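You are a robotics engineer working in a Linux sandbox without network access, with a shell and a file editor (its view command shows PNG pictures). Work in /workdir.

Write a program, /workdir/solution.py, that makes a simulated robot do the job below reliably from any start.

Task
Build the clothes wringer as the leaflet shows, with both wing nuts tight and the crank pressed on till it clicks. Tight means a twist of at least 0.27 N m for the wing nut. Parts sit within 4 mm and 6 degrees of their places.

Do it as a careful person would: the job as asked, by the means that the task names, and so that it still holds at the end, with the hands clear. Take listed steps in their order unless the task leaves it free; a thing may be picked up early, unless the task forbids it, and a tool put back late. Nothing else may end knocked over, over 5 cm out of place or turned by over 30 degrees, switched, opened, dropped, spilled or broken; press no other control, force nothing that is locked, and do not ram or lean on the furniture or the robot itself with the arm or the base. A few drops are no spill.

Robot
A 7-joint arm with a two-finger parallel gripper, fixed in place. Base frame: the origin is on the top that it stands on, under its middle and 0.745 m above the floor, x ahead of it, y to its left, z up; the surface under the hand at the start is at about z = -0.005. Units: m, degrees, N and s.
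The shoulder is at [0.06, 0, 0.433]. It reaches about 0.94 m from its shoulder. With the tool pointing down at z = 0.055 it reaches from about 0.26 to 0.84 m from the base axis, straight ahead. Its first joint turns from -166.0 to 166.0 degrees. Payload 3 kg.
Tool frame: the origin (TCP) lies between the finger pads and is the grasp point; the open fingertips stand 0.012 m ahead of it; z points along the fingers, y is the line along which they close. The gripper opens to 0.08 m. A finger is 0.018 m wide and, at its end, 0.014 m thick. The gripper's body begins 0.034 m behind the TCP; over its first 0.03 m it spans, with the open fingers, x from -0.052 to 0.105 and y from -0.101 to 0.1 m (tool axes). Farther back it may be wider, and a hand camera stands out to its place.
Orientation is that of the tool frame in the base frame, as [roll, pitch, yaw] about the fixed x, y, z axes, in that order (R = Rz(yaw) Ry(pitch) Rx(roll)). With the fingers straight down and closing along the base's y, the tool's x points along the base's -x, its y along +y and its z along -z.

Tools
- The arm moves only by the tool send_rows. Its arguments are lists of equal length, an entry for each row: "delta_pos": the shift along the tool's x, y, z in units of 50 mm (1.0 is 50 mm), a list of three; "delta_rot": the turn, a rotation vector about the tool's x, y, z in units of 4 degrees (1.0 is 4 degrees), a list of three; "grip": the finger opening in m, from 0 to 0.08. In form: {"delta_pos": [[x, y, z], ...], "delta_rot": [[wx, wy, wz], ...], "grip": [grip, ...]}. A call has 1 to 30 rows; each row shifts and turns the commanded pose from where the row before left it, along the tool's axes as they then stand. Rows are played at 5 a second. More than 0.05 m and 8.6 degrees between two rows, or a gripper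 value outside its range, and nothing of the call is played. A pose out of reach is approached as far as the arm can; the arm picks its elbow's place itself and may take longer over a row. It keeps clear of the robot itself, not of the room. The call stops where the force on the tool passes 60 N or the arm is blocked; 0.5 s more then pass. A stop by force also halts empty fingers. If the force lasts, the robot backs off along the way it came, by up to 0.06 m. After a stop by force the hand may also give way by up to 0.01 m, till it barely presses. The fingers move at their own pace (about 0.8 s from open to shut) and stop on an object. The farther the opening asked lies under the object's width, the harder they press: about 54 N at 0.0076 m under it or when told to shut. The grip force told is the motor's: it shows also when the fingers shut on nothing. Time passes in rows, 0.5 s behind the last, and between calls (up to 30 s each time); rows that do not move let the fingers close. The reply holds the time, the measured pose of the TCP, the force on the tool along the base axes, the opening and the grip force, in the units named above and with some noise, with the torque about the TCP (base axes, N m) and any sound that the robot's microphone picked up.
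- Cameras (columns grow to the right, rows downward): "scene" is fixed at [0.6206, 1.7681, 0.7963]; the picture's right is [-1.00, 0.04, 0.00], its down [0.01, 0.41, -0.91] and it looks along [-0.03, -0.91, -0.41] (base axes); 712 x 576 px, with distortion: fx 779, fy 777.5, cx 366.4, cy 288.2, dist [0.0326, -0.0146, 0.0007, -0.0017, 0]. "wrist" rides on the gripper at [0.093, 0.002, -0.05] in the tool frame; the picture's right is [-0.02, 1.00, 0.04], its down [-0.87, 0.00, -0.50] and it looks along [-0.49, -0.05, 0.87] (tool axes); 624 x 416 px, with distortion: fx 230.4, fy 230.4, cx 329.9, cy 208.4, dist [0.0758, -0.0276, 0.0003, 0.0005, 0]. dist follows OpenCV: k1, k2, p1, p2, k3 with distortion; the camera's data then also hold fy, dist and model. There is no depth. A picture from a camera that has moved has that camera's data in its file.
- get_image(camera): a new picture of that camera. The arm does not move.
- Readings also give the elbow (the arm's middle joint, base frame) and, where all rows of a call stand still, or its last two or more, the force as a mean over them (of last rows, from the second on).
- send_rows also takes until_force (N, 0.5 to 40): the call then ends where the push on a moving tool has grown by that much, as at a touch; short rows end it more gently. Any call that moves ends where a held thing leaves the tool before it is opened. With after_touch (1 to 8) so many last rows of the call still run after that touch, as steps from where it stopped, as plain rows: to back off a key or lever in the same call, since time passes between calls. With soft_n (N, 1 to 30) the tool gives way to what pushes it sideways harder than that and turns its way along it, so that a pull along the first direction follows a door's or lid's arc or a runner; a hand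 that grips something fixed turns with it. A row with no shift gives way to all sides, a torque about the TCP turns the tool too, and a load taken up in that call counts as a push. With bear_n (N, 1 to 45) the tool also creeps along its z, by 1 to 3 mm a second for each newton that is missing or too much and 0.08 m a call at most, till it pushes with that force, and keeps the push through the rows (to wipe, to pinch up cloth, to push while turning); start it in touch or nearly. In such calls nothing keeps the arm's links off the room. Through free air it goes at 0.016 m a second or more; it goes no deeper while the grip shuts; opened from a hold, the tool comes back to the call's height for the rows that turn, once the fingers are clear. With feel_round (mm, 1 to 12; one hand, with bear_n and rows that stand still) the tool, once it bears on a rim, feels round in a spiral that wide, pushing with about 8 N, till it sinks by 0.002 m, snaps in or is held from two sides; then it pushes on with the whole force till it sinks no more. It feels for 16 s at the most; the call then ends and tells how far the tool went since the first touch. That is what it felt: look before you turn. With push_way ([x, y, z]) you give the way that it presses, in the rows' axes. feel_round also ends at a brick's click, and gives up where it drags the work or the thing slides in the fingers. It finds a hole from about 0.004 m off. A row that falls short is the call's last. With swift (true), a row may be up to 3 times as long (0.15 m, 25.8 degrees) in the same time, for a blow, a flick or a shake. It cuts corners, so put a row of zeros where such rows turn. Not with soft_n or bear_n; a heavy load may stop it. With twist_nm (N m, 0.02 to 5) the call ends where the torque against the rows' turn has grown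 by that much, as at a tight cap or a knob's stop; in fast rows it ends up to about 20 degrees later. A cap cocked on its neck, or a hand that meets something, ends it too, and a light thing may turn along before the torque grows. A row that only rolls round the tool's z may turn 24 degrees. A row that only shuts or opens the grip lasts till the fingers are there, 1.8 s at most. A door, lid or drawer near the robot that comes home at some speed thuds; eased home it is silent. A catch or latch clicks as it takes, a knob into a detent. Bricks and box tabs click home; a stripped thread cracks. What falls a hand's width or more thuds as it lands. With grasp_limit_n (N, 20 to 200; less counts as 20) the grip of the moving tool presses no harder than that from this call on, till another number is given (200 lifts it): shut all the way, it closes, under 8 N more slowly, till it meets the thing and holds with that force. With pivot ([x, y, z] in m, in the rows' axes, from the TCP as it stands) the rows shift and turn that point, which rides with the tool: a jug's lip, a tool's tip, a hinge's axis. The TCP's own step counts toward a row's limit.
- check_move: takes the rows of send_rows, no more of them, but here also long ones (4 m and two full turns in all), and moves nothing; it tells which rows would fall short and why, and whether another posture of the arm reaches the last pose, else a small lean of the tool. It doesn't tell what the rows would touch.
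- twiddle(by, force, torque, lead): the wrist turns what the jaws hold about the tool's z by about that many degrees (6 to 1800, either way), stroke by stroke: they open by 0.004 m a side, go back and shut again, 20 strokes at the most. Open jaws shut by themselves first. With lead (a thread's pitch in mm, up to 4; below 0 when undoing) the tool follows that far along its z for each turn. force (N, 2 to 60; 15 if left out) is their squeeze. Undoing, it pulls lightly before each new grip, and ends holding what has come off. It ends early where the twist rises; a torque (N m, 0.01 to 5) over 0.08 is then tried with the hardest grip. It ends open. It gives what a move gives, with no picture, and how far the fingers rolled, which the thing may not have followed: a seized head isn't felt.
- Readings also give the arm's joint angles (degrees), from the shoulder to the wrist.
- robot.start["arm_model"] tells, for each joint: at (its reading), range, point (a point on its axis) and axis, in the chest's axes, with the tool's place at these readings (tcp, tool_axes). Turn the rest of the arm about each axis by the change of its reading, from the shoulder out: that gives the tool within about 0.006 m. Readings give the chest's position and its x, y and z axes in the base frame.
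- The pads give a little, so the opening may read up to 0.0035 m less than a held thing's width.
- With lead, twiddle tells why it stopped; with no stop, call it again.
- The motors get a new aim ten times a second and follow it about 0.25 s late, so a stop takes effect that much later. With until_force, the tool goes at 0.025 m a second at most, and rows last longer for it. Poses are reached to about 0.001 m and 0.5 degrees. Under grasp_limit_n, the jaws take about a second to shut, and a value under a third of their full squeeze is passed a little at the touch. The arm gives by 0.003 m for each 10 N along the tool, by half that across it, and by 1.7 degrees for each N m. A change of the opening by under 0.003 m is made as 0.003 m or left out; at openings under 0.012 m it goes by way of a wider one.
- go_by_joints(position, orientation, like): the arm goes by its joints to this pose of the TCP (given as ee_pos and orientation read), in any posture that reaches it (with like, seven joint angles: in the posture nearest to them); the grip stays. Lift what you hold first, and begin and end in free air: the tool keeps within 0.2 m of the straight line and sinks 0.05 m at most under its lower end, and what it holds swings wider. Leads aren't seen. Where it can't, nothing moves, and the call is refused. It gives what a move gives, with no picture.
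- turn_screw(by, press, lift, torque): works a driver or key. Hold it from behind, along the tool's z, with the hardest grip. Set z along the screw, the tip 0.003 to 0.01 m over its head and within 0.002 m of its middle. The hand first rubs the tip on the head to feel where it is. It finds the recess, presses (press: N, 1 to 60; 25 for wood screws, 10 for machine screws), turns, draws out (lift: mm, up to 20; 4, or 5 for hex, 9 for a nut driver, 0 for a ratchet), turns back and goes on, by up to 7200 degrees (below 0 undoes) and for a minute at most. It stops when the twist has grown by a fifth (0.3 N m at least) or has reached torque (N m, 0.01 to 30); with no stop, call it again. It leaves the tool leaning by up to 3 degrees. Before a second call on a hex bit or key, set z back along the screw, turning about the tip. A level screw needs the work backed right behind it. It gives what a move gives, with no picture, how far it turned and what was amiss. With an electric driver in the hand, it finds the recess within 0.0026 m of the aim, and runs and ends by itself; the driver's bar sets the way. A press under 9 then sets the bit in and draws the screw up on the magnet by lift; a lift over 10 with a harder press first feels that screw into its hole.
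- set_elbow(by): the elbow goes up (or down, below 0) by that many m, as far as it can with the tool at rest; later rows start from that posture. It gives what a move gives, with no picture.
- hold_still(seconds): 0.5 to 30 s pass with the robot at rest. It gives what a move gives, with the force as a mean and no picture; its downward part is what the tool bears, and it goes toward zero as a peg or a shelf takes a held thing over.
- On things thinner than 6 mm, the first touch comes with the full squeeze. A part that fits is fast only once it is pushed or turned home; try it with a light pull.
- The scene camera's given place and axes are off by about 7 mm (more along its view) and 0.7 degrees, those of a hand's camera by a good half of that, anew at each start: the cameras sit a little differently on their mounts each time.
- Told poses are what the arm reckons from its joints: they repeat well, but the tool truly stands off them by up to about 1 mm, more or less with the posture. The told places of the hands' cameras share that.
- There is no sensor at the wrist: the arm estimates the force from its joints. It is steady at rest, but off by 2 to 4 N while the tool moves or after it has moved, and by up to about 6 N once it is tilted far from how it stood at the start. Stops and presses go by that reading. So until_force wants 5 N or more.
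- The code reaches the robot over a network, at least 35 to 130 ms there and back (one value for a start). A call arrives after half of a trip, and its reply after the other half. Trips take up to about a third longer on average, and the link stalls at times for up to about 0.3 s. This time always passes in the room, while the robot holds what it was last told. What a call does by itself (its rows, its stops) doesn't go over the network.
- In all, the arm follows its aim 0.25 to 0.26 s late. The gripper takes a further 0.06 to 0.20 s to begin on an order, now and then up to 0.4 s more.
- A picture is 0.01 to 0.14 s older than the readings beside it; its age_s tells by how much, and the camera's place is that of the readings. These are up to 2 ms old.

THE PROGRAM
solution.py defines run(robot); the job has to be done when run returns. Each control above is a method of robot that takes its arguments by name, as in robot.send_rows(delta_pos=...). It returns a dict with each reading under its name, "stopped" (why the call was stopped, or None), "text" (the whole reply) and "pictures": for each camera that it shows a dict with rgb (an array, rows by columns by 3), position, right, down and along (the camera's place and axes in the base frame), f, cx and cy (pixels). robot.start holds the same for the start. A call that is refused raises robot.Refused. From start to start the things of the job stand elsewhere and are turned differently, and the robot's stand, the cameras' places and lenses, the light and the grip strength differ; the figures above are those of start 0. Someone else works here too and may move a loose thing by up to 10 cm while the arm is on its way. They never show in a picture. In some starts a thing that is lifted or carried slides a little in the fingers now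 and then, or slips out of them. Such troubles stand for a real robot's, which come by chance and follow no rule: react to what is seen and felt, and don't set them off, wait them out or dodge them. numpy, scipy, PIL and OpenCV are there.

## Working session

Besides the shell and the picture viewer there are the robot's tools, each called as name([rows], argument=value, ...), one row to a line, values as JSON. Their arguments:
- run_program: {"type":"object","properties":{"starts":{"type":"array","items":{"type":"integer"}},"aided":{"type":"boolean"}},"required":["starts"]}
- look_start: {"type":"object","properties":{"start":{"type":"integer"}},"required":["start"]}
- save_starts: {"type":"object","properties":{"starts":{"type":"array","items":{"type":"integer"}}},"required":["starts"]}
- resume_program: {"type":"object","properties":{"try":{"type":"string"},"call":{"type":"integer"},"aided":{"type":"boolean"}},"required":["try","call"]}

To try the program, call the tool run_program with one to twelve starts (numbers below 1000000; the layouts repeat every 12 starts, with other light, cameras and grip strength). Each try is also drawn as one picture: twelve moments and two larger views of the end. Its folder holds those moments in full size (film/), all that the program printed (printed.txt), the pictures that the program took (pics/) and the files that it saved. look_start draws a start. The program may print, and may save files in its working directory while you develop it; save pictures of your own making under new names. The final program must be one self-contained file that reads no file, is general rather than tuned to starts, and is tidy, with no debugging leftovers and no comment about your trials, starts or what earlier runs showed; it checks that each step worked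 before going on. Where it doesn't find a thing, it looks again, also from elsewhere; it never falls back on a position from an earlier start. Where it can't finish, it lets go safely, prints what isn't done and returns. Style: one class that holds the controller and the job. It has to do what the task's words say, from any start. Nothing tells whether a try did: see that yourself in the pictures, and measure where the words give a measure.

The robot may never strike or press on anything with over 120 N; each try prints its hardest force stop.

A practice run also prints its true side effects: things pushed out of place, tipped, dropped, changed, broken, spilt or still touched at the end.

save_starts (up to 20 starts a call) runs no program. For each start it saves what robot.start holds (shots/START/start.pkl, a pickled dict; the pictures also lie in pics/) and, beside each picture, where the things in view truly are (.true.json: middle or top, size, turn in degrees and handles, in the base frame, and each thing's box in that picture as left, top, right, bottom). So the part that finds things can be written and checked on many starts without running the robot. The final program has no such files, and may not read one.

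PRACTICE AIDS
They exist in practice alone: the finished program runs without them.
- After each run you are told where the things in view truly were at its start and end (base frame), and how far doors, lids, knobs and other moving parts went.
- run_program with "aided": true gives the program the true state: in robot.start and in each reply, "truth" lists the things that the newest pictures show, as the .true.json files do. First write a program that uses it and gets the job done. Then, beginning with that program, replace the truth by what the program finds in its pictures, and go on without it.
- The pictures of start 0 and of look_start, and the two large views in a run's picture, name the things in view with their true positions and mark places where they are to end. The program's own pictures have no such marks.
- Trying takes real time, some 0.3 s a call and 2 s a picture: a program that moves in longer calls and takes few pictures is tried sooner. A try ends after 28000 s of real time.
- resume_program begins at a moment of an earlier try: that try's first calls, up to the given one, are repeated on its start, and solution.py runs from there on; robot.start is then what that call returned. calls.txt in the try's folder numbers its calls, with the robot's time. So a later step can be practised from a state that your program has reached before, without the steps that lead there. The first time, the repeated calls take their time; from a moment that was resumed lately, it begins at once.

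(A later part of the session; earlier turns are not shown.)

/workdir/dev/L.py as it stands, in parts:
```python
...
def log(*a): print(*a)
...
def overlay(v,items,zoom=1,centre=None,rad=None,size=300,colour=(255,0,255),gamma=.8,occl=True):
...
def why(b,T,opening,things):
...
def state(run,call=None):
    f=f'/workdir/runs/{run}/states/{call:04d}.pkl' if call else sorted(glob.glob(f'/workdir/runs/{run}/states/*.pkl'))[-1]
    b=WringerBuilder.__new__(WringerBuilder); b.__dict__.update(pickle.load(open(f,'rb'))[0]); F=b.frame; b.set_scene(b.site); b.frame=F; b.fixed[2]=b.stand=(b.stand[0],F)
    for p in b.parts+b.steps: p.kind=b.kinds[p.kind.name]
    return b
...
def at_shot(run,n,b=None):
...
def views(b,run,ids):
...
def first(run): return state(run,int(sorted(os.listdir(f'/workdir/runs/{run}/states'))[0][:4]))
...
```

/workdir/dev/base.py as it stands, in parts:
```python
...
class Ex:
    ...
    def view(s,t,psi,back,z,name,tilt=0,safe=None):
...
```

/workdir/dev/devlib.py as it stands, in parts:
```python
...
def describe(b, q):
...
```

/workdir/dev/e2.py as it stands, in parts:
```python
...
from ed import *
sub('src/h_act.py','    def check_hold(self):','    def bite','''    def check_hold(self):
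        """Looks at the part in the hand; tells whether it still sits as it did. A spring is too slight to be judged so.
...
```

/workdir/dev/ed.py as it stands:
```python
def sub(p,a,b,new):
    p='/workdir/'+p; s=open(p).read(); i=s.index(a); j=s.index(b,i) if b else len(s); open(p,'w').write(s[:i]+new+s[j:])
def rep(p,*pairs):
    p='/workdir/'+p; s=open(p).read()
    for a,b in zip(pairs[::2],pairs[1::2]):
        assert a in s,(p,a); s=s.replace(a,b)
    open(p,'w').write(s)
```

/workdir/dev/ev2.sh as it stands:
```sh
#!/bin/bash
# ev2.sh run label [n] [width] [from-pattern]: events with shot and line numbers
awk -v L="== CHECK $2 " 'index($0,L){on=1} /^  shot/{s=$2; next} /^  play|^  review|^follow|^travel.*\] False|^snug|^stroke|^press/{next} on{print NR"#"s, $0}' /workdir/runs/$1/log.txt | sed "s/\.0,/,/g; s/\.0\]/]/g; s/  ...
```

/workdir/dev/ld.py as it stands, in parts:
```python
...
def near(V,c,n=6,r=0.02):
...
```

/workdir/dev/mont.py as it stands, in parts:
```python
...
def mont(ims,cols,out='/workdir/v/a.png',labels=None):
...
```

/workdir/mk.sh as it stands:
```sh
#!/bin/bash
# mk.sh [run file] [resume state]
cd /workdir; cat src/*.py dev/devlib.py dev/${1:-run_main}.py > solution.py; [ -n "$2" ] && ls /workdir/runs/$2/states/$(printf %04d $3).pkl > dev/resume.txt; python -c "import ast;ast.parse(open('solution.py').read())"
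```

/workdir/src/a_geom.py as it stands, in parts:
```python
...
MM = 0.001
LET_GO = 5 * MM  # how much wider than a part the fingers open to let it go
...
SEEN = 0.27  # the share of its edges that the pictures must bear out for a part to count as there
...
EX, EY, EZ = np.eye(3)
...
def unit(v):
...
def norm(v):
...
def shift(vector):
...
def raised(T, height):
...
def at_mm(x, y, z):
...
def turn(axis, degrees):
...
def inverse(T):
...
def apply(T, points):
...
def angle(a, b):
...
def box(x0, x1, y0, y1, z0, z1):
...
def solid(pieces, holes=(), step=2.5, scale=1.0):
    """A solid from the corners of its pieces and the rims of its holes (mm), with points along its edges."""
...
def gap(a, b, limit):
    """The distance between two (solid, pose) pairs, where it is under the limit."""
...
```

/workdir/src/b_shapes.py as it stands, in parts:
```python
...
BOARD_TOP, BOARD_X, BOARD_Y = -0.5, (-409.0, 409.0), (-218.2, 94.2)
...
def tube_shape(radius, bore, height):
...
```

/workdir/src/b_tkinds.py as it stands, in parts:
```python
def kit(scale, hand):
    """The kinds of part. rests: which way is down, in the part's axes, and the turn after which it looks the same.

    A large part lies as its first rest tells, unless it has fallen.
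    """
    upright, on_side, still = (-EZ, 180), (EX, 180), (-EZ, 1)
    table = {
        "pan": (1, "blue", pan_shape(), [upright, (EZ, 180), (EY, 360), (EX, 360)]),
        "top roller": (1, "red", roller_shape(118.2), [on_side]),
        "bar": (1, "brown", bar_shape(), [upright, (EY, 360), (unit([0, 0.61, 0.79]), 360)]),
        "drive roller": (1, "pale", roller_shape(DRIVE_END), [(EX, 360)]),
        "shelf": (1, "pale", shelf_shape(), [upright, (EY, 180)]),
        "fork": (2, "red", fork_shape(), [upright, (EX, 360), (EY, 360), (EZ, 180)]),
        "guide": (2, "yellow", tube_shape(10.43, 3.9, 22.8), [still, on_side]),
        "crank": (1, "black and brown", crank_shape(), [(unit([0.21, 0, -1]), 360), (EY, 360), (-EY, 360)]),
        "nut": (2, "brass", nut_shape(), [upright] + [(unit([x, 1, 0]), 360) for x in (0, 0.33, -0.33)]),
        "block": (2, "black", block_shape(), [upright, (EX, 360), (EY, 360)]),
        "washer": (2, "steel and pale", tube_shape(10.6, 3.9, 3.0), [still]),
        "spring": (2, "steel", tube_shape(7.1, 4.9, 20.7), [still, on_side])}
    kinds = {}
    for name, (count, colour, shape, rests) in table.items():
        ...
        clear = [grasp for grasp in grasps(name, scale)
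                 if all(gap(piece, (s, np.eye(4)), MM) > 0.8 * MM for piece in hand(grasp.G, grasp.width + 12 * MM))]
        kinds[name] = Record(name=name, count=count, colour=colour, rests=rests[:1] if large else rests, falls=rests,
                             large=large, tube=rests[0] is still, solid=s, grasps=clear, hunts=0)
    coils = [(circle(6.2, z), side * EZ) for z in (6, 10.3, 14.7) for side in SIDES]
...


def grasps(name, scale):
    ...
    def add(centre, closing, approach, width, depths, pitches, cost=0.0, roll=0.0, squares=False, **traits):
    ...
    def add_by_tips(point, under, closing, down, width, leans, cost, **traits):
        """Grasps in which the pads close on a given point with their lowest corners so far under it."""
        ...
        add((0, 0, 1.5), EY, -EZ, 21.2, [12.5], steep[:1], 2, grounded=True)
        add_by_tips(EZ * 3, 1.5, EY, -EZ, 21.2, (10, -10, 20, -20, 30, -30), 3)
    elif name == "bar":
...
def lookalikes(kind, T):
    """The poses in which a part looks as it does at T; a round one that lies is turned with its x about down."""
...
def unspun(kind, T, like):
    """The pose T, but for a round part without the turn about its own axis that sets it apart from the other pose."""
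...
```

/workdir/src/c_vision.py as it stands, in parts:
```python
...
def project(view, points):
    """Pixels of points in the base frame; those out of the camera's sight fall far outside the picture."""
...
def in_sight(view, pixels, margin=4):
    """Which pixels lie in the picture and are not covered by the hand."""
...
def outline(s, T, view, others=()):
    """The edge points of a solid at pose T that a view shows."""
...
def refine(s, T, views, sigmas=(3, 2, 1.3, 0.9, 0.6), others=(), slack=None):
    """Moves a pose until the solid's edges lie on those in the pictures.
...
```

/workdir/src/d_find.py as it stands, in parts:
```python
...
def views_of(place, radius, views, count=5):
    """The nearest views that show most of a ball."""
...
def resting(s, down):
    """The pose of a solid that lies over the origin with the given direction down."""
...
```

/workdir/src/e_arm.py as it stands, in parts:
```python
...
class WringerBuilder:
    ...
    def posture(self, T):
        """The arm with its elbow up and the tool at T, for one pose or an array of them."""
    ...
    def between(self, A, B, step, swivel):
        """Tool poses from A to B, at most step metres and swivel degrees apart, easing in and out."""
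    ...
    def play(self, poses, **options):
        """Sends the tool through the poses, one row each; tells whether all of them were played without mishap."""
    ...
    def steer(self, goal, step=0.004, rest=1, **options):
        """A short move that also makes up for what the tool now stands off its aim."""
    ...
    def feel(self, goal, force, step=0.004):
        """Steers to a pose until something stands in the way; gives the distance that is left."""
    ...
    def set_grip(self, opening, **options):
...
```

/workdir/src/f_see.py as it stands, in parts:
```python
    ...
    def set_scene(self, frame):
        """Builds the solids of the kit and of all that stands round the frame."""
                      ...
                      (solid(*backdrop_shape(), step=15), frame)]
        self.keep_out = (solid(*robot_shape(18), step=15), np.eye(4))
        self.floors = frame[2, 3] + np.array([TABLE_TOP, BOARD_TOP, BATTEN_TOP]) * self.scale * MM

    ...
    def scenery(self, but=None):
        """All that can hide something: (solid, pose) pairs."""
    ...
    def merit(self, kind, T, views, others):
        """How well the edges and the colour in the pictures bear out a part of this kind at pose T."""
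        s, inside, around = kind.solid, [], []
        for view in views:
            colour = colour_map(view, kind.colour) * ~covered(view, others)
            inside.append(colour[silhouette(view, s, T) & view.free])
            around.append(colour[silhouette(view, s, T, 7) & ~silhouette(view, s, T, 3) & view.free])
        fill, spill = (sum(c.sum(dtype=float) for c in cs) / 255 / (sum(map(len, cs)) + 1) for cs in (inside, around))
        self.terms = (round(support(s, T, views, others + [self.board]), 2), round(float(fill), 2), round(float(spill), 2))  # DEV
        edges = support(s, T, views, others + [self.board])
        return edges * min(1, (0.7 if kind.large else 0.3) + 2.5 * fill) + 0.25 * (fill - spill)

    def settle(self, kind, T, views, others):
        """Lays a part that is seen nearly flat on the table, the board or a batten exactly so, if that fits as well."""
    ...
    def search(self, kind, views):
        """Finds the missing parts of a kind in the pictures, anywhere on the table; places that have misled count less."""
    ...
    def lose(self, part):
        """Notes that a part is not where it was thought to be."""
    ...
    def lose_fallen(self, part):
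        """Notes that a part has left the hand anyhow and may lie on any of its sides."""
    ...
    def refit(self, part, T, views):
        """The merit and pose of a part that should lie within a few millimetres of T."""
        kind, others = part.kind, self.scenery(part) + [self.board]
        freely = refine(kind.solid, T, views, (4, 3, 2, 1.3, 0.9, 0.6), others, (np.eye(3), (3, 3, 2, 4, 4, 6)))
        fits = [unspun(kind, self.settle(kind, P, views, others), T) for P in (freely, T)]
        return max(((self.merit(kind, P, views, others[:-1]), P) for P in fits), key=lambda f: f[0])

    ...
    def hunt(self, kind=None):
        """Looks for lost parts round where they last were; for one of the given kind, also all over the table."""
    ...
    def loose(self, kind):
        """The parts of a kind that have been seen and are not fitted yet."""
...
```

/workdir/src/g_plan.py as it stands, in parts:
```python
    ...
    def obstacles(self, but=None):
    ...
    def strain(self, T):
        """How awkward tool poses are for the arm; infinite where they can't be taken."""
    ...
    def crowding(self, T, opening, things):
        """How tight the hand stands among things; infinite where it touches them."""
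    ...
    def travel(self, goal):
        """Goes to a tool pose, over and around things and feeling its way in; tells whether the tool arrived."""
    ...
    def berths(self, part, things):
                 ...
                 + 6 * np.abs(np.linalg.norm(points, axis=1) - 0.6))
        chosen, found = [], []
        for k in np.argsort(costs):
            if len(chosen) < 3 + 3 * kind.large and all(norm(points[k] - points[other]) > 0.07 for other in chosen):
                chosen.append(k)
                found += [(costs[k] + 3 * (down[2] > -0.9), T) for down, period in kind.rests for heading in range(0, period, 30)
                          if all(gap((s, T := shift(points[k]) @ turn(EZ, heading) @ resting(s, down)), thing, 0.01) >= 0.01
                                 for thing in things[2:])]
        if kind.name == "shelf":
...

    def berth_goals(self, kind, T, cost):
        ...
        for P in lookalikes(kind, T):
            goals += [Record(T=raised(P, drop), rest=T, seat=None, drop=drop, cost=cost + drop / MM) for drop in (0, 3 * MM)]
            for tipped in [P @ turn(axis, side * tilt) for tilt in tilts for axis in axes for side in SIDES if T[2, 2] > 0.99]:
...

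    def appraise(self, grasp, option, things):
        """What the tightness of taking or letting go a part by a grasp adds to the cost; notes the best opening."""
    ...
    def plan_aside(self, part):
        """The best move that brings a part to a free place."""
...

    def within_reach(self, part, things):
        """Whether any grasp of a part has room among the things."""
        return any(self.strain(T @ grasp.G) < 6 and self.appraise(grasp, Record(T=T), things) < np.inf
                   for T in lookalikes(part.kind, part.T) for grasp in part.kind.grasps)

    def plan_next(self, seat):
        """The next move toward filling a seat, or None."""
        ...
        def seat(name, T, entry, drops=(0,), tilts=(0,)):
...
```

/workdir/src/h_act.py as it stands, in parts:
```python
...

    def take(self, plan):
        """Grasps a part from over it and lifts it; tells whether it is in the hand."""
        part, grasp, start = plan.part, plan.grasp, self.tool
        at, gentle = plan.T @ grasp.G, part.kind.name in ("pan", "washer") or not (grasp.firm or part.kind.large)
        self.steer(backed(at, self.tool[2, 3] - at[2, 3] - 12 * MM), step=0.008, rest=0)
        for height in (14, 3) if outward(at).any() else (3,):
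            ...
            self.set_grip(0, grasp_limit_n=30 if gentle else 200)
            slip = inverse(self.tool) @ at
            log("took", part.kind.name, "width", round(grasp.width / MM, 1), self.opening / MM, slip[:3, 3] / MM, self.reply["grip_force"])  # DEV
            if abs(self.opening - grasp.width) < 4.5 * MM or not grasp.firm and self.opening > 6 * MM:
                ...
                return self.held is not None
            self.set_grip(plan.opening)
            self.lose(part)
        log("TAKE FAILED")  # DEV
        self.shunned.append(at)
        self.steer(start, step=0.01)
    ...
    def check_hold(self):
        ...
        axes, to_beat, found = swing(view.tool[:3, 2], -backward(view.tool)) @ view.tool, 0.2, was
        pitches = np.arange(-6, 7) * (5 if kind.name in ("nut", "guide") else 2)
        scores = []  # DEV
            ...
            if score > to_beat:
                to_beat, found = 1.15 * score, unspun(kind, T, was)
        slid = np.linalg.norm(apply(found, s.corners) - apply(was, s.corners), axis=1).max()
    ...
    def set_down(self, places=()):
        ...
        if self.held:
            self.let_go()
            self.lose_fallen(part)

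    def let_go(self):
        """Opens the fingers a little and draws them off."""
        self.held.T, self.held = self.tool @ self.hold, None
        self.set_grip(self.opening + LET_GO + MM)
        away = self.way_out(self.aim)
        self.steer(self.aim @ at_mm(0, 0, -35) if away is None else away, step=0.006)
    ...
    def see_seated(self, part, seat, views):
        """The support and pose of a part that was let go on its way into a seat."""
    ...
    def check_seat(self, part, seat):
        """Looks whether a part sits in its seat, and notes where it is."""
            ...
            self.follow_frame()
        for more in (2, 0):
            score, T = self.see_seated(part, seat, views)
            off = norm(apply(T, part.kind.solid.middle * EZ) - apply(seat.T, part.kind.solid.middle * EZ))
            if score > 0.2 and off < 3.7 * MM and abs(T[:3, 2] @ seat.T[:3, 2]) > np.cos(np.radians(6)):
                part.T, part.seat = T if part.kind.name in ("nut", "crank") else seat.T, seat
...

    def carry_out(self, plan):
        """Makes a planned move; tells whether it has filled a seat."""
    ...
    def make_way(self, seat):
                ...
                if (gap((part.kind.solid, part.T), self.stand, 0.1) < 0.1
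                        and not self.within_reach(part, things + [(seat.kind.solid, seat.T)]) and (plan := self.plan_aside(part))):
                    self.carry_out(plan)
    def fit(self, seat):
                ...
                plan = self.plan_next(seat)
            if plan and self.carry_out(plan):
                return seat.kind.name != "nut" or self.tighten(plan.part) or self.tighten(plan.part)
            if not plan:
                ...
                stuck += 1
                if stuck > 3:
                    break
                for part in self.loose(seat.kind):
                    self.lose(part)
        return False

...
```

```bash
cd /workdir && sed -n 1,26p src/b_shapes.py; sed -n 368,370p runs/031_start41/log.txt | cut -c1-120;  sed -n 388,390p runs/031_start47/log.txt | cut -c1-120; bash dev/ev2.sh 031_start38 2 9 230; cd dev; cat > e1.py <<'E'
from L import *
ims=[]
for run,ids,c in (('031_start41',[55,56],[425,-35,0]),('031_start47',[57,58],[419,-52,0])):
    b=at_shot(run,ids[-1]); print(b.scale)
    bd=(solid([box(*BOARD_X, *BOARD_Y, -40, BOARD_TOP)], step=3, scale=b.scale), b.site)
    for v in views(b,run,ids): ims.append(overlay(v,[bd,b.rests],centre=apply(b.frame,np.array(c)*MM),rad=.05,size=300))
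mont(ims,4)
E
python e1.py
```

```text
# ---------------------------------------------------------------- the kit (mm, at the nominal size)
# The frame's axes: x runs to the crank end, y to the back, z up from the board that it stands on.

SIDES = (1, -1)
POST_X, POST_TOP, SILL_TOP = 103.15, 139.3, 41.0
STUD_Y, STUD_TOP = 21.0, 167.2
PIN_X, PIN_Y, PIN_FOOT, PIN_TOP = 66.9, -52.35, 64.45, 91.9
ROLLER_RADIUS, SHAFT_RADIUS, DRIVE_END = 19.15, 4.7, 137.5
BAR_THICK = 11.4
BOARD_TOP, BOARD_X, BOARD_Y = -0.5, (-409.0, 409.0), (-218.2, 94.2)
TABLE_TOP, BATTEN_TOP = -10.0, 7.4
SHELF_REST = (152.5, -176.6, BATTEN_TOP)


def frame_shape():
    pieces = [box(-125.6, 125.6, -71.3, 42.7, 3, 10.2)]
    for s in SIDES:
        pieces += [box(s * 95.95, s * 110.3, t * 14.65, t * 27.2, 10.2, POST_TOP) for t in SIDES]
        pieces += [box(s * 95.95, s * 110.3, -14.65, 14.65, 10.2, SILL_TOP),
                   rod(3.7, POST_TOP, STUD_TOP, s * POST_X, -s * STUD_Y, 12),
                   rod(6.1, 10.2, PIN_FOOT, s * PIN_X, PIN_Y, 12), rod(3.5, PIN_FOOT, PIN_TOP, s * PIN_X, PIN_Y, 12)]
    return pieces, []


  play 2  at [430.3 -34.7  30.5] err [ 0.2  0.1 -0.3] 0.34 [-0.9, 0.4, -0.5] open 0.0264 q [57.0, 42.0, -1.0, 126.0, -9.
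  play 8 {'until_force': 9} at [430.4 -35.7  11.6] err [0.5 0.5 0.2] 0.49 [-0.4, 0.1, 0.8] open 0.0264 q [57.0, 45.0, -1
  play 2 {'until_force': 9} at [430.8 -35.8  10.8] err [0.6 1.3 2.9] 0.32 [-2.7, 1.2, 7.0] open 0.0264 q [57.0, 45.0, -1
  play 2  at [419.9 -52.6  30.5] err [ 0.5 -0.2 -0.2] 0.41 [-0.1, 0.1, 0.8] open 0.0267 q [54.0, 46.0, 15.0, 118.0, -46.
  play 8 {'until_force': 9} at [420.1 -52.8  10.7] err [ 0.3  0.3 -0.6] 0.25 [0.3, 0.7, 0.8] open 0.0267 q [55.0, 49.0, 
  play 2 {'until_force': 9} at [420.1 -53.1  10.5] err [0.2 1.  1.8] 0.23 [-0.2, 0.2, 5.7] open 0.0267 q [55.0, 50.0, 14
118#23 == CHECK 2 call 68 real 599 cpu 80 sim 150.7
119#23 plan fork m3 c32.8 at [364.5 115. 2.1] up [1. 0. -0.] l20 h319 > l20 h147 drop 0 w40 G[4.7 0. 28.6] 
131#25 inspect fork 0.91 (0.68,0.91,0.0) moved [0. 0.1 -0.2] 0.0 TRUE[-0.3 0.4 0.7]
137#25 took fork width 40.0 40.5 [-0.3 0.8 -0.6] 60.0
139#25 SHORT ["out of reach,approached as far as the arm can: row 2 (row 2: the arm would meet the robots body; short by 0.004 m and 0.0 degrees)"]
145#26 hold fork 0.3 [-0.1 0.1 -0.3] [0.1 -0. -0.1] [0.65,0.64] TRUE[0.2 -0.5 0.5] TRUE[0. -0.4 0.7]
149#26 plan fork m2 c18.6 at [-45.8 -165.4 11.4] up [-1. 0. 0.] l45 h327 > l45 h357 drop 0 w40 G[-4.2 0. 52.8] 
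159#28 inspect fork 0.96 (0.72,0.93,0.0) moved [-0.1 -0.3 0.2] 0.0 TRUE[0.2 -0.3 0.4]
164#28 took fork width 40.0 40.5 [0.1 -0. 0.2] 60.4
0.9835524236979698
0.9875470415388273
```

View /workdir/v/a.png

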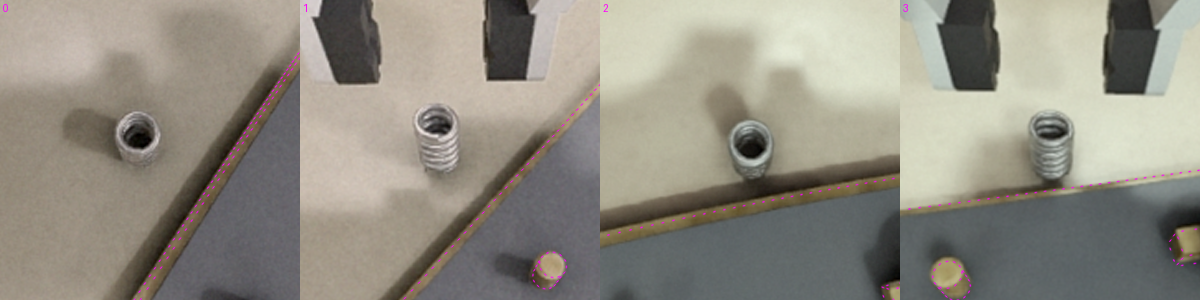

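```bash
cd /workdir && bash dev/ev2.sh 031_start38 2 22 150 | tail -13; cd dev; cat > e1.py <<'E'
from L import *
import L,collections
L.log=lambda *a:0
b=at_shot('031_start43',109); p=[p for p in b.parts if p.kind.name=='bar'][0]; V=views(b,'031_start43',[107,108,109]); p.T=b.refit(p,p.T,V)[1]
print(p.T[:3,3],p.T[2,:3],b.shoulder,b.wrist_back,(p.T[2,3]-b.floors[0])/MM)
C=collections.Counter(); th=b.obstacles(p)
for g in p.kind.grasps:
    for T in lookalikes(p.kind,p.T):
        H=T@g.G
        if np.isfinite(b.strain(H)): C[f'w{g.width/MM:.0f} x{g.G[0,3]/MM:.0f} l{angle(H[:3,2],-EZ):.0f} s{b.posture(H).spare/MM:.0f} '+why(b,H,g.width+.006,th)[:22]]+=1
print(len(C),list(C)[:30])
E
python e1.py
```

```text
170#29 hold fork 8.3 [2.1 0.1 -6.8] [-0.1 11.8 0.1] [0.23,0.32] TRUE[-16.3 0.8 -1.4] TRUE[-16.3 0.8 1.3]
171#29 SLID
172#29 REPLAN True True False
177#30 hold fork 0.2 [0. 0.1 0. ] [0.1 0. 0.2] [0.33,0.34] TRUE[-16.3 1.2 0.5] TRUE[-16.3 1.2 0.5]
181#30 plan fork m1 c7.8 at [-20.2 -181.9 -0.5] up [0. 0. 1.] l0 h267 > l0 h270 drop 9 w24 G[0. -11.1 61.6] 
189#32 inspect fork 0.09 (0.19,0.12,0.34) moved [0.9 1.2 0.1] 6.0 TRUE[-22.3 -1.2 -0.2]
190#32 wider 0.84
191#32 plan fork m1 c7.8 at [2.2 -182. -0.3] up [0. 0. 1.] l0 h268 > l0 h270 drop 9 w24 G[0. -11.1 61.6] 
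200#34 inspect fork 0.84 (0.65,0.85,0.1) moved [0.2 0.1 -0. ] 0.1 TRUE[-0.5 -0.1 -0.1]
205#34 took fork width 23.9 23.2 [0. 0.1 0.5] 59.9
211#35 hold fork 0.6 [0.2 0.2 -0.2] [-0.3 0.6 0.1] [0.53,0.55] TRUE[-0.5 0.5 0.2] TRUE[-0.4 0.4 0.5]
216#35 left -0.4 of 90.4 [0. 0. 0.] TRUE[-0.9 0.2 -0.6]
221#36 seen fork 1 [0.62,0.61,0.61] [-0.4 0.5 0.6] 0.7 merit 0.18 seat TRUE[0.7 -0. -0.2]
[ 0.3  -0.87  0.  ] [0.04 0.   1.  ] [ 0.06 -0.    0.43] 0.20701499999999998 3.884108839865473
0 []
```

```bash
cd /workdir && cp -r src bak/src_031 && cd dev && cat > e1.py <<'E'
from ed import *
rep('src/b_shapes.py','(-409.0, 409.0), (-218.2, 94.2)','(-411.2, 411.2), (-220.0, 96.0)','381.4','381.9')
rep('src/b_tkinds.py',
'''    A large part lies as its first rest tells, unless it has fallen.''','''    A washer or a large part lies as its first rest tells, unless it has fallen.''',
'''tube_shape(10.6, 3.9, 3.0), [still]),''','''tube_shape(10.6, 3.9, 3.0), [still, on_side]),''',
'''        kinds[name] = Record(name=name, count=count, colour=colour, rests=rests[:1] if large else rests, falls=rests,
                             large=large, tube=rests[0] is still, solid=s, grasps=clear, hunts=0)''',
'''        kinds[name] = Record(name=name, count=count, colour=colour, large=large, tube=rests[0] is still, solid=s,
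                             rests=rests[:1] if large or name == "washer" else rests, falls=rests, grasps=clear, hunts=0)''',
'''        add_by_tips(EZ * 3, 1.5,''','''        add((0, 0, 1.5), EY, -EZ, 21.2, [8.5, 10.5], slanted, 3, fits=False)
        add_by_tips(EZ * 3, 1.5,''')
rep('src/g_plan.py',
'''        chosen, found = [], []
''','''        rests = [(T, period) for down, period in kind.rests
                 if (size := np.ptp(apply(T := resting(s, down), s.corners), axis=0)).min() > 0.2 * size[2]]
        chosen, found = [], []
''',
'''                found += [(costs[k] + 3 * (down[2] > -0.9), T) for down, period in kind.rests for heading in range(0, period, 30)
                          if all(gap((s, T := shift(points[k]) @ turn(EZ, heading) @ resting(s, down)), thing, 0.01) >= 0.01
                                 for thing in things[2:])]''',
'''                poses = [shift(points[k]) @ turn(EZ, a) @ T for T, period in rests for a in range(0, period, 30)]
                found += [(costs[k] + 3 * (T[2, 2] < 0.9), T) for T in poses
                          if all(gap((s, T), thing, 0.01) >= 0.01 for thing in things[2:])]''',
'''            goals += [Record(T=raised(P, drop), rest=T, seat=None, drop=drop, cost=cost + drop / MM) for drop in (0, 3 * MM)]''',
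'''            goals += [Record(T=raised(P, drop * MM), rest=T, seat=None, drop=drop * MM, cost=cost + drop)
                      for drop in (0, 3, 8)[:2 + (kind.name == "washer")]]''',
'''    def within_reach(self, part, things):
        """Whether any grasp of a part has room among the things."""
        return any(self.strain(T @ grasp.G) < 6 and self.appraise(grasp, Record(T=T), things) < np.inf
                   for T in lookalikes(part.kind, part.T) for grasp in part.kind.grasps)
''','''    def within_reach(self, kind, T, things):
        """Whether any grasp of a part at pose T has room among the things."""
        return any(self.strain(P @ grasp.G) < 6 and self.appraise(grasp, Record(T=P), things) < np.inf
                   for P in lookalikes(kind, T) for grasp in kind.grasps)

    def plan_drag(self, part):
        """Where the shut fingertips can bear on a part that can't be grasped, and a way to draw it that frees it."""
        s, things = part.kind.solid, self.obstacles(part)
        points, middle = apply(part.T, s.points), apply(part.T, s.middle)
        ways = [way for way in (turn(EZ, a)[:3, 0] * length for length in (0.06, 0.03) for a in range(0, 360, 30))
                if all(gap((s, shift(way * u + EZ * 3 * MM) @ part.T), thing, MM) > 0 for u in (0.3, 0.6, 1) for thing in things)]
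        ways.sort(key=lambda way: abs(norm(middle + way) - 0.6) - self.within_reach(part.kind, shift(way) @ part.T, things))
        spots = (points + unit(middle - points) * 8 * MM)[::len(points) // 60 + 1]
        spots[:, 2] = [points[np.linalg.norm((points - spot)[:, :2], axis=1) < 0.02, 2].max() for spot in spots]
        tools = np.array([shift(spot + EZ * 9 * MM * np.sin(np.radians(abs(lean)))) @ turn(EZ, heading) @ turn(EY, 180 + lean)
                          @ at_mm(0, 0, -12) for spot in spots for heading in range(0, 360, 30) for lean in (0, 20, -20, 40, -40)])
        costs = self.strain(tools) + 4 * np.linalg.norm(tools[:, :2, 3] - middle[:2], axis=1) / s.radius
        best = [tools[k] for k in np.argsort(costs)[:200] if costs[k] < np.inf]
        return next(((T, way) for way in ways[:6] for T in best
                     if all(self.strain(P) + self.crowding(P, 0, things) < np.inf for P in (T, shift(way) @ T))), None)
''')
rep('src/h_act.py',
'''not self.within_reach(part, things + [(seat.kind.solid, seat.T)]) and (plan := self.plan_aside(part))):''',
'''not self.within_reach(part.kind, part.T, things + [(seat.kind.solid, seat.T)])
                        and (plan := self.plan_aside(part))):''',
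'''    def take(self, plan):''','''    def onto_batten(self, part):
        """How far aside to grasp a washer that overhangs its batten, so that the first pad pushes it on and not off."""
        points = apply(self.site, self.rests[0].points) - part.T[:3, 3]
        under, across = points[np.linalg.norm(points, axis=1) < 0.03], self.site[:3, 0]
        if part.kind.name != "washer" or not len(under) or part.T[2, 3] < self.floors[2] - 2 * MM or abs(part.T[2, 2]) < 0.9:
            return np.eye(4)
        return shift(across * np.clip(under.mean(0) @ across, -2.5 * MM, 2.5 * MM))

    def take(self, plan):''',
'''        at, gentle = plan.T @ grasp.G, part.kind.name in ("pan", "washer") or not (grasp.firm or part.kind.large)
''','''        at, gentle = self.onto_batten(part) @ plan.T @ grasp.G, part.kind.name in ("pan", "washer") or not grasp.firm
''',
'''            slip = inverse(self.tool) @ at
''','''            slip = inverse(self.tool) @ plan.T @ grasp.G
''',
'''            self.set_grip(plan.opening)
            self.lose(part)
''','''            self.set_grip(plan.opening)
            self.lose(part)
            part.kind.rests = part.kind.falls
''',
'''        pitches = np.arange(-6, 7) * (5 if kind.name in ("nut", "guide") else 2)''','''        pitches = np.arange(-9, 10) * (1.5 if kind.large else 5)''',
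'''to_beat, found = 1.15 * score, unspun(kind, T, was)''','''to_beat, found = score + 0.11, unspun(kind, T, was)''',
'''    def let_go(self):
        """Opens the fingers a little and draws them off."""
        self.held.T, self.held = self.tool @ self.hold, None
        self.set_grip(self.opening + LET_GO + MM)
''','''    def let_go(self, tilted=False):
        """Opens the fingers a little and draws them off; a tilted part gets a tap on its high edge, lest it stay wedged."""
        self.held.T, self.held = self.tool @ self.hold, None
        self.set_grip(self.opening + LET_GO + MM)
        here, downhill = self.tool, -9 * np.sign(self.tool[2, 1])
        for y, z in ((0, -10), (downhill, -10), (downhill, 0), (downhill, -10)) if tilted else ():
            self.feel(here @ at_mm(0, y, z), 8)
''',
'''        self.let_go()
        if not goal.seat:''','''        self.let_go(bool(goal.seat and goal.tilt))
        if not goal.seat:''',
'''    def carry_out(self, plan):''','''    def fell_home(self, part, seat):
        """Whether a part that was lost at a seat has dropped into it rather than beside it."""
        if part.T is not None or part.near is None or norm(part.near[:2] - seat.T[:2, 3]) > 0.045 or part.kind.name == "crank":
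            return False
        self.hunt()
        if part.T is not None:
            return False
        part.T = seat.T
        return self.check_seat(part, seat)

    def drag(self, part):
        """Draws a part that can't be grasped where it lies to a better place; tells whether that could be tried."""
        plan = self.plan_drag(part)
        log("DRAG", part.kind.name, plan and plan[1] / MM)  # DEV
        if not plan:
            return False
        on, way = plan
        self.grip = 0.0
        if not self.travel(raised(on, 0.012)):
            return False
        self.steer(raised(on, -5 * MM), step=MM, until_force=6)
        self.steer(shift(way - EZ * MM) @ self.tool, until_force=20)
        self.steer(raised(self.tool, 0.03), step=0.008)
        self.lose_fallen(part)
        return True

    def carry_out(self, plan):''',
'''            if plan and self.carry_out(plan):
''','''            if plan and (self.carry_out(plan) or plan.part.kind is seat.kind and self.fell_home(plan.part, seat)):
''',
'''                if stuck > 3:
                    break
                for part in self.loose(seat.kind):
                    self.lose(part)
''','''                if stuck > 5:
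                    break
                for part in self.loose(seat.kind):
                    if not self.drag(part):
                        self.lose(part)
''')
E
python e1.py; cat > e1.py <<'E'
from L import *
import L,collections
L.log=lambda *a:0
b=at_shot('031_start43',109); p=[p for p in b.parts if p.kind.name=='bar'][0]; V=views(b,'031_start43',[107,108,109]); p.T=b.refit(p,p.T,V)[1]
t=time.time(); r=b.plan_drag(p); print(time.time()-t); T,w=r; print(apply(inverse(p.T),T[:3,3])/MM,angle(T[:3,2],-EZ),b.posture(T).spare,b.strain(T),w/MM)
for ids in ([67,68,69,70],[74,75,76,77]):
    b=at_shot('031_start46',ids[-1]); k=b.kinds['washer']; k.rests=k.falls; V=views(b,'031_start46',ids); t=time.time(); b.search(k,V)
    print(round(time.time()-t),[(round(f[0],2),apply(inverse(b.site),f[1][:3,3])/MM,f[1][2,2].round(2)) for f in b.found[:3]])
    p=b.loose(k)
    if p:
        q=b.plan_next(b.steps[11]); print(q and describe(b,q))
E
python e1.py
```

```text
2.3463242053985596
[113.03  14.84  25.56] 20.00000000016003 0.010725698217784907 1.7651427629709793 [-51.96  30.     0.  ]
2 [(np.float64(0.68), array([136.78, -22.19,   3.72]), np.float64(0.85)), (np.float64(0.67), array([153.77, -50.  ,  19.36]), np.float64(-0.82)), (np.float64(0.52), array([382.05, -86.83,   8.99]), np.float64(0.0))]
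moves 1 cost 14.0 at [170.33 -67.15   9.19] up [-0.  1. -0.] l0 h108 > l0 h347 drop 0 w19 G[2.97 4.   9.36] 
3 [(np.float64(0.46), array([382.33, -86.27,  10.09]), np.float64(0.0)), (np.float64(0.44), array([382.36, -86.25,  10.06]), np.float64(0.0)), (np.float64(0.34), array([ 193.53, -154.19,   11.1 ]), np.float64(-0.03))]
moves 1 cost 3.0 at [382.33 -86.27  10.09] up [-0.98  0.2   0.  ] l0 h17 > l0 h287 drop 0 w21 G[-4.54  2.81  6.13] PINCH
```

```bash
cd /workdir/dev; cat > e1.py <<'E'
from L import *
import L,collections
L.log=lambda *a:0
ims=[]
def tile(b,k,f,V,n=2):
    T=f[1]; W=views_of(T[:3,3],k.solid.radius,V); print(round(b.merit(k,T,W,b.scenery()),2),b.terms,[len(outline(k.solid,T,v,b.scenery()+[b.board])[0]) for v in W],len(k.solid.points),apply(inverse(b.site),T[:3,3])/MM)
    for v in W[:n]: ims.append(overlay(v,[(k.solid,T)]+b.scenery()[1:],centre=T[:3,3],rad=.04,size=240))
ids=[67,68,69,70]
b=at_shot('031_start46',ids[-1]); k=b.kinds['washer']; k.rests=k.falls; V=views(b,'031_start46',ids); b.search(k,V)
p=b.loose(k)[0]; p.T=None
for f in b.found[:3]: tile(b,k,f,V)
p.T=b.found[2][1]; th=b.obstacles(p)
R=[]
for g in k.grasps:
    for T in lookalikes(k,p.T)[::5]:
        H=T@g.G
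        if np.isfinite(b.strain(H)) and not g.grounded: R.append(f'l{angle(H[:3,2],-EZ):.0f} '+why(b,H,g.width+.006,th)[:14])
print(R)
b=first('030_start28'); V=views(b,'030_start28',range(1,15)); k=b.kinds['washer']
for p in b.parts:
    if p.kind.name in('washer','spring'): p.T=None
b.search(k,V)
for p in b.loose(k): p.T=None
for f in b.found[:3]:
    if apply(inverse(b.site),f[1][:3,3])[0]<0: tile(b,k,f,V)
mont(ims,4)
E
python e1.py
```

```text
0.73 (0.7, 0.39, 0.27) [50] 152 [136.78 -22.19   3.72]
0.67 (0.63, 0.31, 0.16) [50, 52] 152 [153.77 -50.    19.36]
0.52 (0.4, 0.8, 0.32) [0, 51, 52, 44] 152 [382.05 -86.83   8.99]
['l52 F:rests-1.5', 'l52 P:board1.8,F:r', 'l45 F:rests-1.4', 'l45 F:rests-4.5', 'l38 F:rests-1.4', 'l38 F:rests-4.1', 'l30 F:rests-1.4', 'l30 F:rests-3.6', 'l52 OK', 'l52 F:rests-3.3', 'l45 OK', 'l45 F:rests-2.8', 'l38 OK', 'l38 F:rests-3.4', 'l30 OK', 'l30 F:rests-3.2']
```

View /workdir/v/a.png

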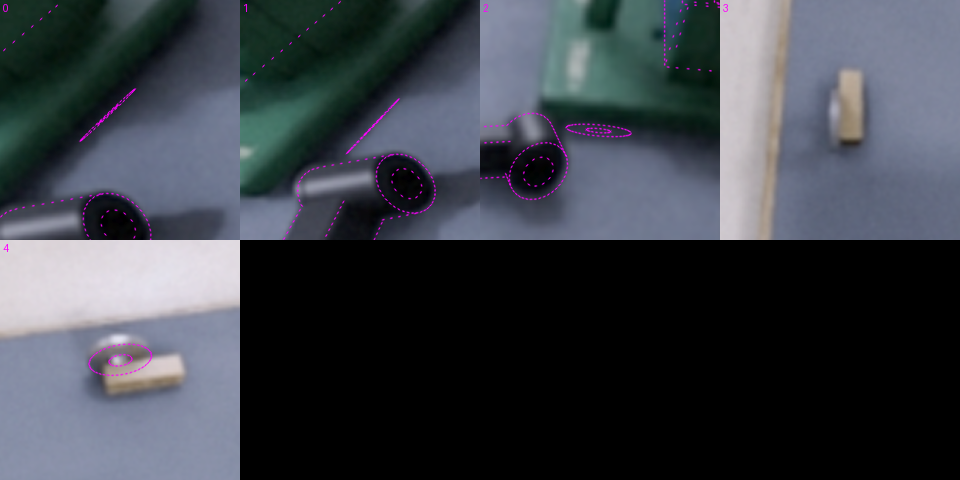

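```bash
cd /workdir/dev; cat > e2.py <<'E'
from ed import *
rep('src/f_see.py',
'''        self.keep_out = (''','''        self.ground = [self.board, self.rests]
        self.keep_out = (''',
'''        """How well the edges and the colour in the pictures bear out a part of this kind at pose T."""
        s, inside, around = kind.solid, [], []
''','''        """How well the edges and the colour in the pictures bear out a part of this kind at pose T.

        A washer that is seen edge on looks like any line, so such pictures don't count.
        """
        s, inside, around = kind.solid, [], []
        views = [view for view in views if kind.name != "washer" or abs(unit((view.T - T)[:3, 3]) @ T[:3, 2]) > 0.25]
        if not views:
            self.terms = ()  # DEV
            return 0.0
''',
'''        kind, others = part.kind, self.scenery(part) + [self.board]
        freely = refine(kind.solid, T, views, (4, 3, 2, 1.3, 0.9, 0.6), others, (np.eye(3), (3, 3, 2, 4, 4, 6)))
        fits = [unspun(kind, self.settle(kind, P, views, others), T) for P in (freely, T)]
        return max(((self.merit(kind, P, views, others[:-1]), P) for P in fits), key=lambda f: f[0])''',
'''        kind, others = part.kind, self.scenery(part)
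        freely = refine(kind.solid, T, views, (4, 3, 2, 1.3, 0.9, 0.6), others + self.ground, (np.eye(3), (3, 3, 2, 4, 4, 6)))
        fits = [unspun(kind, self.settle(kind, P, views, others + self.ground), T) for P in (freely, T)]
        return max(((self.merit(kind, P, views, others), P) for P in fits), key=lambda f: f[0])''',
'others + [self.board]','others + self.ground')
rep('dev/L.py',"b.set_scene(b.site); b.frame=F;","b.set_scene(b.site); b.frame=F; ")
E
python e2.py; cat > e1.py <<'E'
from L import *
import L,collections
L.log=lambda *a:0; L.show=lambda *a:0; L.true_error=lambda *a:''
for ids in ([67,68,69,70],[74,75,76,77],list(range(78,91))):
    b=at_shot('031_start46',ids[-1]); k=b.kinds['washer']; k.rests=k.falls; V=views(b,'031_start46',ids); t=time.time(); b.search(k,V)
    print(round(time.time()-t),[(round(float(f[0]),2),apply(inverse(b.site),f[1][:3,3])/MM,float(f[1][2,2].round(2))) for f in b.found[:3]])
    if b.loose(k):
        q=b.plan_next(b.steps[11]); print(q and describe(b,q))
# empty seats
import re
S=collections.defaultdict(list); F=collections.defaultdict(list)
for run in ['031_start%d'%k for k in (36,37,38,40,41,44)]:
    s=0; b=None
    for l in open(f'/workdir/runs/{run}/log.txt'):
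        if l.startswith('  shot'): s=int(l.split()[1])
        if l.startswith('== CHECK'): n=int(l.split()[2])
        if l.startswith('seen'):
            F[l.split()[1]].append(max(eval(re.search(r'\[.*?\]',l)[0])))
            b=at_shot(run,s,b); V=views(b,run,[s])
            for seat in b.steps[n+1:n+3]:
                p=[p for p in b.parts if p.kind is seat.kind and not p.seat]
                if p and p[0].kind is not b.steps[n].kind and in_sight(V[0],project(V[0],seat.T[:3,3])):
                    p=p[0]; old=p.T; p.T=seat.T; sc,T=b.see_seated(p,seat,V); p.T=old
                    if norm(apply(T,p.kind.solid.middle*EZ)-apply(seat.T,p.kind.solid.middle*EZ))<3.7*MM: S[p.kind.name].append(round(sc,2))
print(dict(S)); print({k:(min(v),float(np.median(v).round(2))) for k,v in F.items()})
E
timeout 560 python e1.py
```

```text
3 [(0.41, array([140.59, -12.1 ,  -0.47]), 1.0), (0.41, array([382.01, -86.8 ,   8.84]), -0.0)]
4 [(0.5, array([382.96, -86.49,   9.17]), 0.08), (0.45, array([381.36, -86.73,  10.1 ]), 0.0), (0.31, array([ 194.42, -154.58,    9.94]), -0.0)]
moves 1 cost 2.7 at [382.96 -86.49   9.17] up [-1.    0.    0.08] l0 h17 > l0 h287 drop 0 w21 G[-4.59  1.44  6.67] PINCH
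5 [(0.46, array([-282.9 , -101.64,   23.61]), 0.5), (0.43, array([381.4 , -86.91,  10.06]), -0.0), (0.35, array([-210.49, -109.8 ,    9.86]), 0.0)]
moves 2 cost 19.5 at [-282.9  -101.64   23.61] up [-0.81 -0.3   0.5 ] l33 h289 > l30 h62 drop 0 w21 G[ 0.68  0.   16.23] 
{'fork': [0.08, 0.12, 0.23, 0.2, 0.2, 0.21, 0.24, 0.16], 'drive roller': [0.15, 0.24, 0.15, 0.19], 'top roller': [0.17, 0.15, 0.17, 0.14, 0.18, 0.22, 0.13, 0.11, 0.19, 0.24, 0.19, 0.22], 'block': [0.18, 0.22, 0.2, 0.21, 0.2, 0.26, 0.29, 0.24, 0.15, 0.16, 0.17, 0.19, 0.18, 0.19, 0.23, 0.3, 0.24], 'spring': [0.31, 0.11, 0.24, 0.09, 0.23, 0.13, 0.04, 0.17], 'washer': [0.17, 0.1, 0.08, 0.08, 0.16, 0.15, 0.13, 0.09], 'shelf': [0.28, 0.04, 0.52, 0.0, 0.07, 0.0, 0.14, 0.09, 0.0, 0.22, 0.0, 0.0, 0.0, 0.4, 0.0, 0.0, 0.0], 'guide': [0.0, 0.0, 0.02, 0.13, 0.0, 0.12, 0.08, 0.0, 0.08, 0.09, 0.0, 0.02, 0.17], 'crank': [0.0, 0.43, 0.0, 0.1], 'bar': [0.14, 0.14, 0.21, 0.29, 0.12, 0.15]}
{'pan': (0.6, 0.63), 'fork': (0.46, 0.6), 'drive': (0.46, 0.49), 'top': (0.51, 0.52), 'block': (0.4, 0.51), 'spring': (0.48, 0.56), 'bar': (0.5, 0.55), 'washer': (0.51, 0.57), 'nut': (0.37, 0.5), 'shelf': (0.67, 0.72), 'guide': (0.35, 0.56), 'crank': (0.39, 0.41)}
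```

```bash
cd /workdir/dev; cat > e2.py <<'E'
from ed import *
rep('src/h_act.py','''        for more in (2, 0):
            score, T''','''        for least, more in ((0.33, 2), (SEEN, 0)):
            score, T''','if score > 0.2 and off','if score > least and off')
E
python e2.py; cd ..; ./mk.sh run_main 031_start43 259
```

```text
(no output)
```

resume_program(try="031_start43", call=259, aided=true)

```text
start 43: the simulator could not run this start; take another
```

```bash
cd /workdir; ls runs | tail -3; ls runs/032* 2>/dev/null | head; sed -n 258,261p runs/031_start43/calls.txt | cut -c1-120; df -h /workdir | tail -1; du -sh runs
```

```text
031_start46
031_start47
x
258 506.2 s send_rows
259 506.2 s get_image
260 510.0 s send_rows
261 510.0 s get_image
/dev/vda        252G   11G   72G  13% /
8.5G	runs
```

resume_program(try="031_start43", call=259, aided=true)

```text
start 43: the program ran to its end; ended at 745 s after 103 calls; force stops 0; side effects: none; picture: runs/033_start43/film.png
truly, at the start (base frame, m): drip pan middle [0.501, -0.464, 0.017], turned -94.0 degrees; drive roller middle [0.365, -0.639, 0.029], turned 81.0 degrees; top roller middle [0.368, -0.564, 0.029], turned 81.0 degrees; top bar middle [0.279, -0.807, 0.018], turned 40.0 degrees; feed shelf middle [0.526, -0.255, 0.019], turned -98.0 degrees; bearing fork middle [0.239, -0.088, 0.01], turned -149.0 degrees; pressure block middle [0.438, -0.126, 0.019], turned 131.0 degrees; coil spring middle [0.399, 0.035, 0.008], turned -90.0 degrees; cloth guide middle [0.295, -0.139, 0.018], turned 64.0 degrees; steel washer middle [0.491, -0.02, 0.016], turned -113.0 degrees; bearing fork middle [0.33, -0.135, 0.037], turned 111.0 degrees; pressure block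 middle [0.43, -0.051, 0.019], turned -6.0 degrees; coil spring middle [0.479, 0.057, 0.008], turned -19.0 degrees; cloth guide middle [0.373, 0.013, 0.018], turned -91.0 degrees; steel washer middle [0.562, -0.031, 0.016], turned 75.0 degrees; wringer crank middle [0.604, -0.245, 0.012], turned 80.0 degrees
truly, at the end (base frame, m): drip pan middle [0.344, -0.368, 0.028], turned -99.0 degrees; drive roller middle [0.346, -0.358, 0.065], turned -9.0 degrees; top roller middle [0.344, -0.367, 0.101], turned -9.0 degrees; top bar middle [0.299, -0.868, 0.016], turned 57.0 degrees; feed shelf middle [0.526, -0.255, 0.019], turned -98.0 degrees; bearing fork middle [0.328, -0.466, 0.077], turned -99.0 degrees; pressure block middle [0.36, -0.268, 0.119], turned 81.0 degrees; coil spring middle [0.328, -0.466, 0.132], turned -104.0 degrees; cloth guide middle [0.295, -0.139, 0.018], turned 64.0 degrees; steel washer middle [0.491, -0.02, 0.016], turned -113.0 degrees; bearing fork middle [0.36, -0.269, 0.077], turned 81.0 degrees; pressure block middle [0.328, -0.466, 0.119], turned 81.0 degrees; coil spring middle [0.36, -0.269, 0.132], turned -33.0 degrees; cloth guide middle [0.373, 0.013, 0.018], turned -91.0 degrees; steel washer middle [0.562, -0.031, 0.016], turned 75.0 degrees; wringer crank middle [0.604, -0.245, 0.012], turned 80.0 degrees
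FAILED 9 bar
```

```bash
cd /workdir; grep -n -m1 -A14 "^DRAG" runs/033_start43/log.txt | cut -c1-200; grep -c DRAG runs/033_start43/log.txt
```

```text
24:DRAG bar [-52.  30.   0.]
25-travel [-392.3  -69.4   35.9] [167, 110] False
26-  play 8  at [-392.   -69.4   40.5] err [ 0.   0.3 -0.4] 0.22 [0.9, 1.4, -0.6] open 0.0 q [-75.0, 81.0, 11.0, 49.0, -30.0, 34.0, 38.0] 
27-  play 3 {'until_force': 10} at [-392.4  -69.2   36.7] err [-0.2  0.2  0.5] 0.24 [1.6, 1.1, -0.3] open 0.0 q [-75.0, 82.0, 11.0, 49.0, -30.0, 33.0, 38.0] 
28-  play 21 {'until_force': 6} at [-393.   -69.4   25.6] err [-0.3 -0.5  7.2] 0.25 [1.9, 0.6, 2.7] open 0.0 q [-74.0, 85.0, 11.0, 44.0, -29.0, 35.0, 37.0] stopped in row 16: the force on the tool cha
29-  play 19 {'until_force': 20} at [-371.6  -13.4   24.6] err [0.2 0.1 0. ] 0.0 [2.2, 0.6, -0.1] open 0.0 q [-78.0, 72.0, 8.0, 70.0, -33.0, 22.0, 41.0] 
30-  play 7  at [-371.5  -13.2   54.4] err [ 0.   0.3 -0.2] 0.1 [3.1, 0.9, -1.3] open 0.0 q [-79.0, 68.0, 8.0, 74.0, -32.0, 23.0, 41.0] 
31-travel [-371.5  -13.2  199.7] [101, 207] False
32-  play 19  at [-370.2  -13.5  199.8] err [0.5 1.2 0.2] 0.29 [1.5, -0.2, -1.4] open 0.08 q [-73.0, 57.0, 2.0, 63.0, -2.0, 60.0, 118.0] 
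33-  shot 6 call 276 real 544 cpu 5 sim 542.1
34-travel [-371.5  -13.2  199.7] [207, 207] False
35-  play 16  at [-370.6  -13.1  199.9] err [0.  0.9 0.3] 0.34 [1.4, 1.5, -1.1] open 0.08 q [-82.0, 58.0, 17.0, 63.0, -17.0, 61.0, 24.0] 
36-  shot 7 call 278 real 547 cpu 5 sim 545.9
37-travel [-371.5  -13.2  199.7] [207, 207] False
38-  play 14  at [-370.7  -12.9  199.3] err [-0.2  0.9 -0.3] 0.29 [1.6, 0.5, -0.2] open 0.08 q [-89.0, 61.0, 29.0, 62.0, -28.0, 63.0, -52.0] 
5
```

```bash
cd /workdir/dev; cat > e2.py <<'E'
from ed import *
rep('src/h_act.py','''        self.steer(shift(way - EZ * MM) @ self.tool, until_force=20)
''','''        pressed = raised(self.aim, -5 * MM)
        self.play([pressed] * 3)
        self.play(self.between(pressed, shift(way) @ pressed, 0.004, 3), until_force=25)
''')
E
python e2.py; cd ..; ./mk.sh run_main 031_start43 259
```

```text
(no output)
```

resume_program(try="031_start43", call=259, aided=true)

```text
start 43: the program ran to its end; ended at 1419 s after 485 calls; force stops 0; side effects: none; picture: runs/034_start43/film.png
truly, at the start (base frame, m): drip pan middle [0.501, -0.464, 0.017], turned -94.0 degrees; drive roller middle [0.365, -0.639, 0.029], turned 81.0 degrees; top roller middle [0.368, -0.564, 0.029], turned 81.0 degrees; top bar middle [0.279, -0.807, 0.018], turned 40.0 degrees; feed shelf middle [0.526, -0.255, 0.019], turned -98.0 degrees; bearing fork middle [0.239, -0.088, 0.01], turned -149.0 degrees; pressure block middle [0.438, -0.126, 0.019], turned 131.0 degrees; coil spring middle [0.399, 0.035, 0.008], turned -90.0 degrees; cloth guide middle [0.295, -0.139, 0.018], turned 64.0 degrees; steel washer middle [0.491, -0.02, 0.016], turned -113.0 degrees; bearing fork middle [0.33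, -0.135, 0.037], turned 111.0 degrees; pressure block middle [0.43, -0.051, 0.019], turned -6.0 degrees; coil spring middle [0.479, 0.057, 0.008], turned -19.0 degrees; cloth guide middle [0.373, 0.013, 0.018], turned -91.0 degrees; steel washer middle [0.562, -0.031, 0.016], turned 75.0 degrees; wringer crank middle [0.604, -0.245, 0.012], turned 80.0 degrees
truly, at the end (base frame, m): drip pan middle [0.343, -0.368, 0.028], turned -99.0 degrees; drive roller middle [0.346, -0.359, 0.065], turned -9.0 degrees; top roller middle [0.343, -0.368, 0.101], turned -9.0 degrees; top bar middle [0.344, -0.368, 0.156], turned -99.0 degrees; feed shelf middle [0.393, -0.376, 0.074], turned -99.0 degrees; bearing fork middle [0.328, -0.467, 0.077], turned -99.0 degrees; pressure block middle [0.36, -0.269, 0.119], turned 81.0 degrees; coil spring middle [0.329, -0.467, 0.132], turned -105.0 degrees; cloth guide middle [0.383, -0.44, 0.089], turned 18.0 degrees; steel washer middle [0.308, -0.463, 0.155], turned 160.0 degrees; bearing fork middle [0.36, -0.27, 0.077], turned 81.0 degrees; pressure block middle [0.328, -0.466, 0.119], turned 81.0 degrees; coil spring middle [0.361, -0.27, 0.132], turned -33.0 degrees; cloth guide middle [0.404, -0.312, 0.089], turned -104.0 degrees; steel washer middle [0.381, -0.272, 0.155], turned 42.0 degrees; wringer crank middle [0.368, -0.221, 0.047], turned 171.0 degrees
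```

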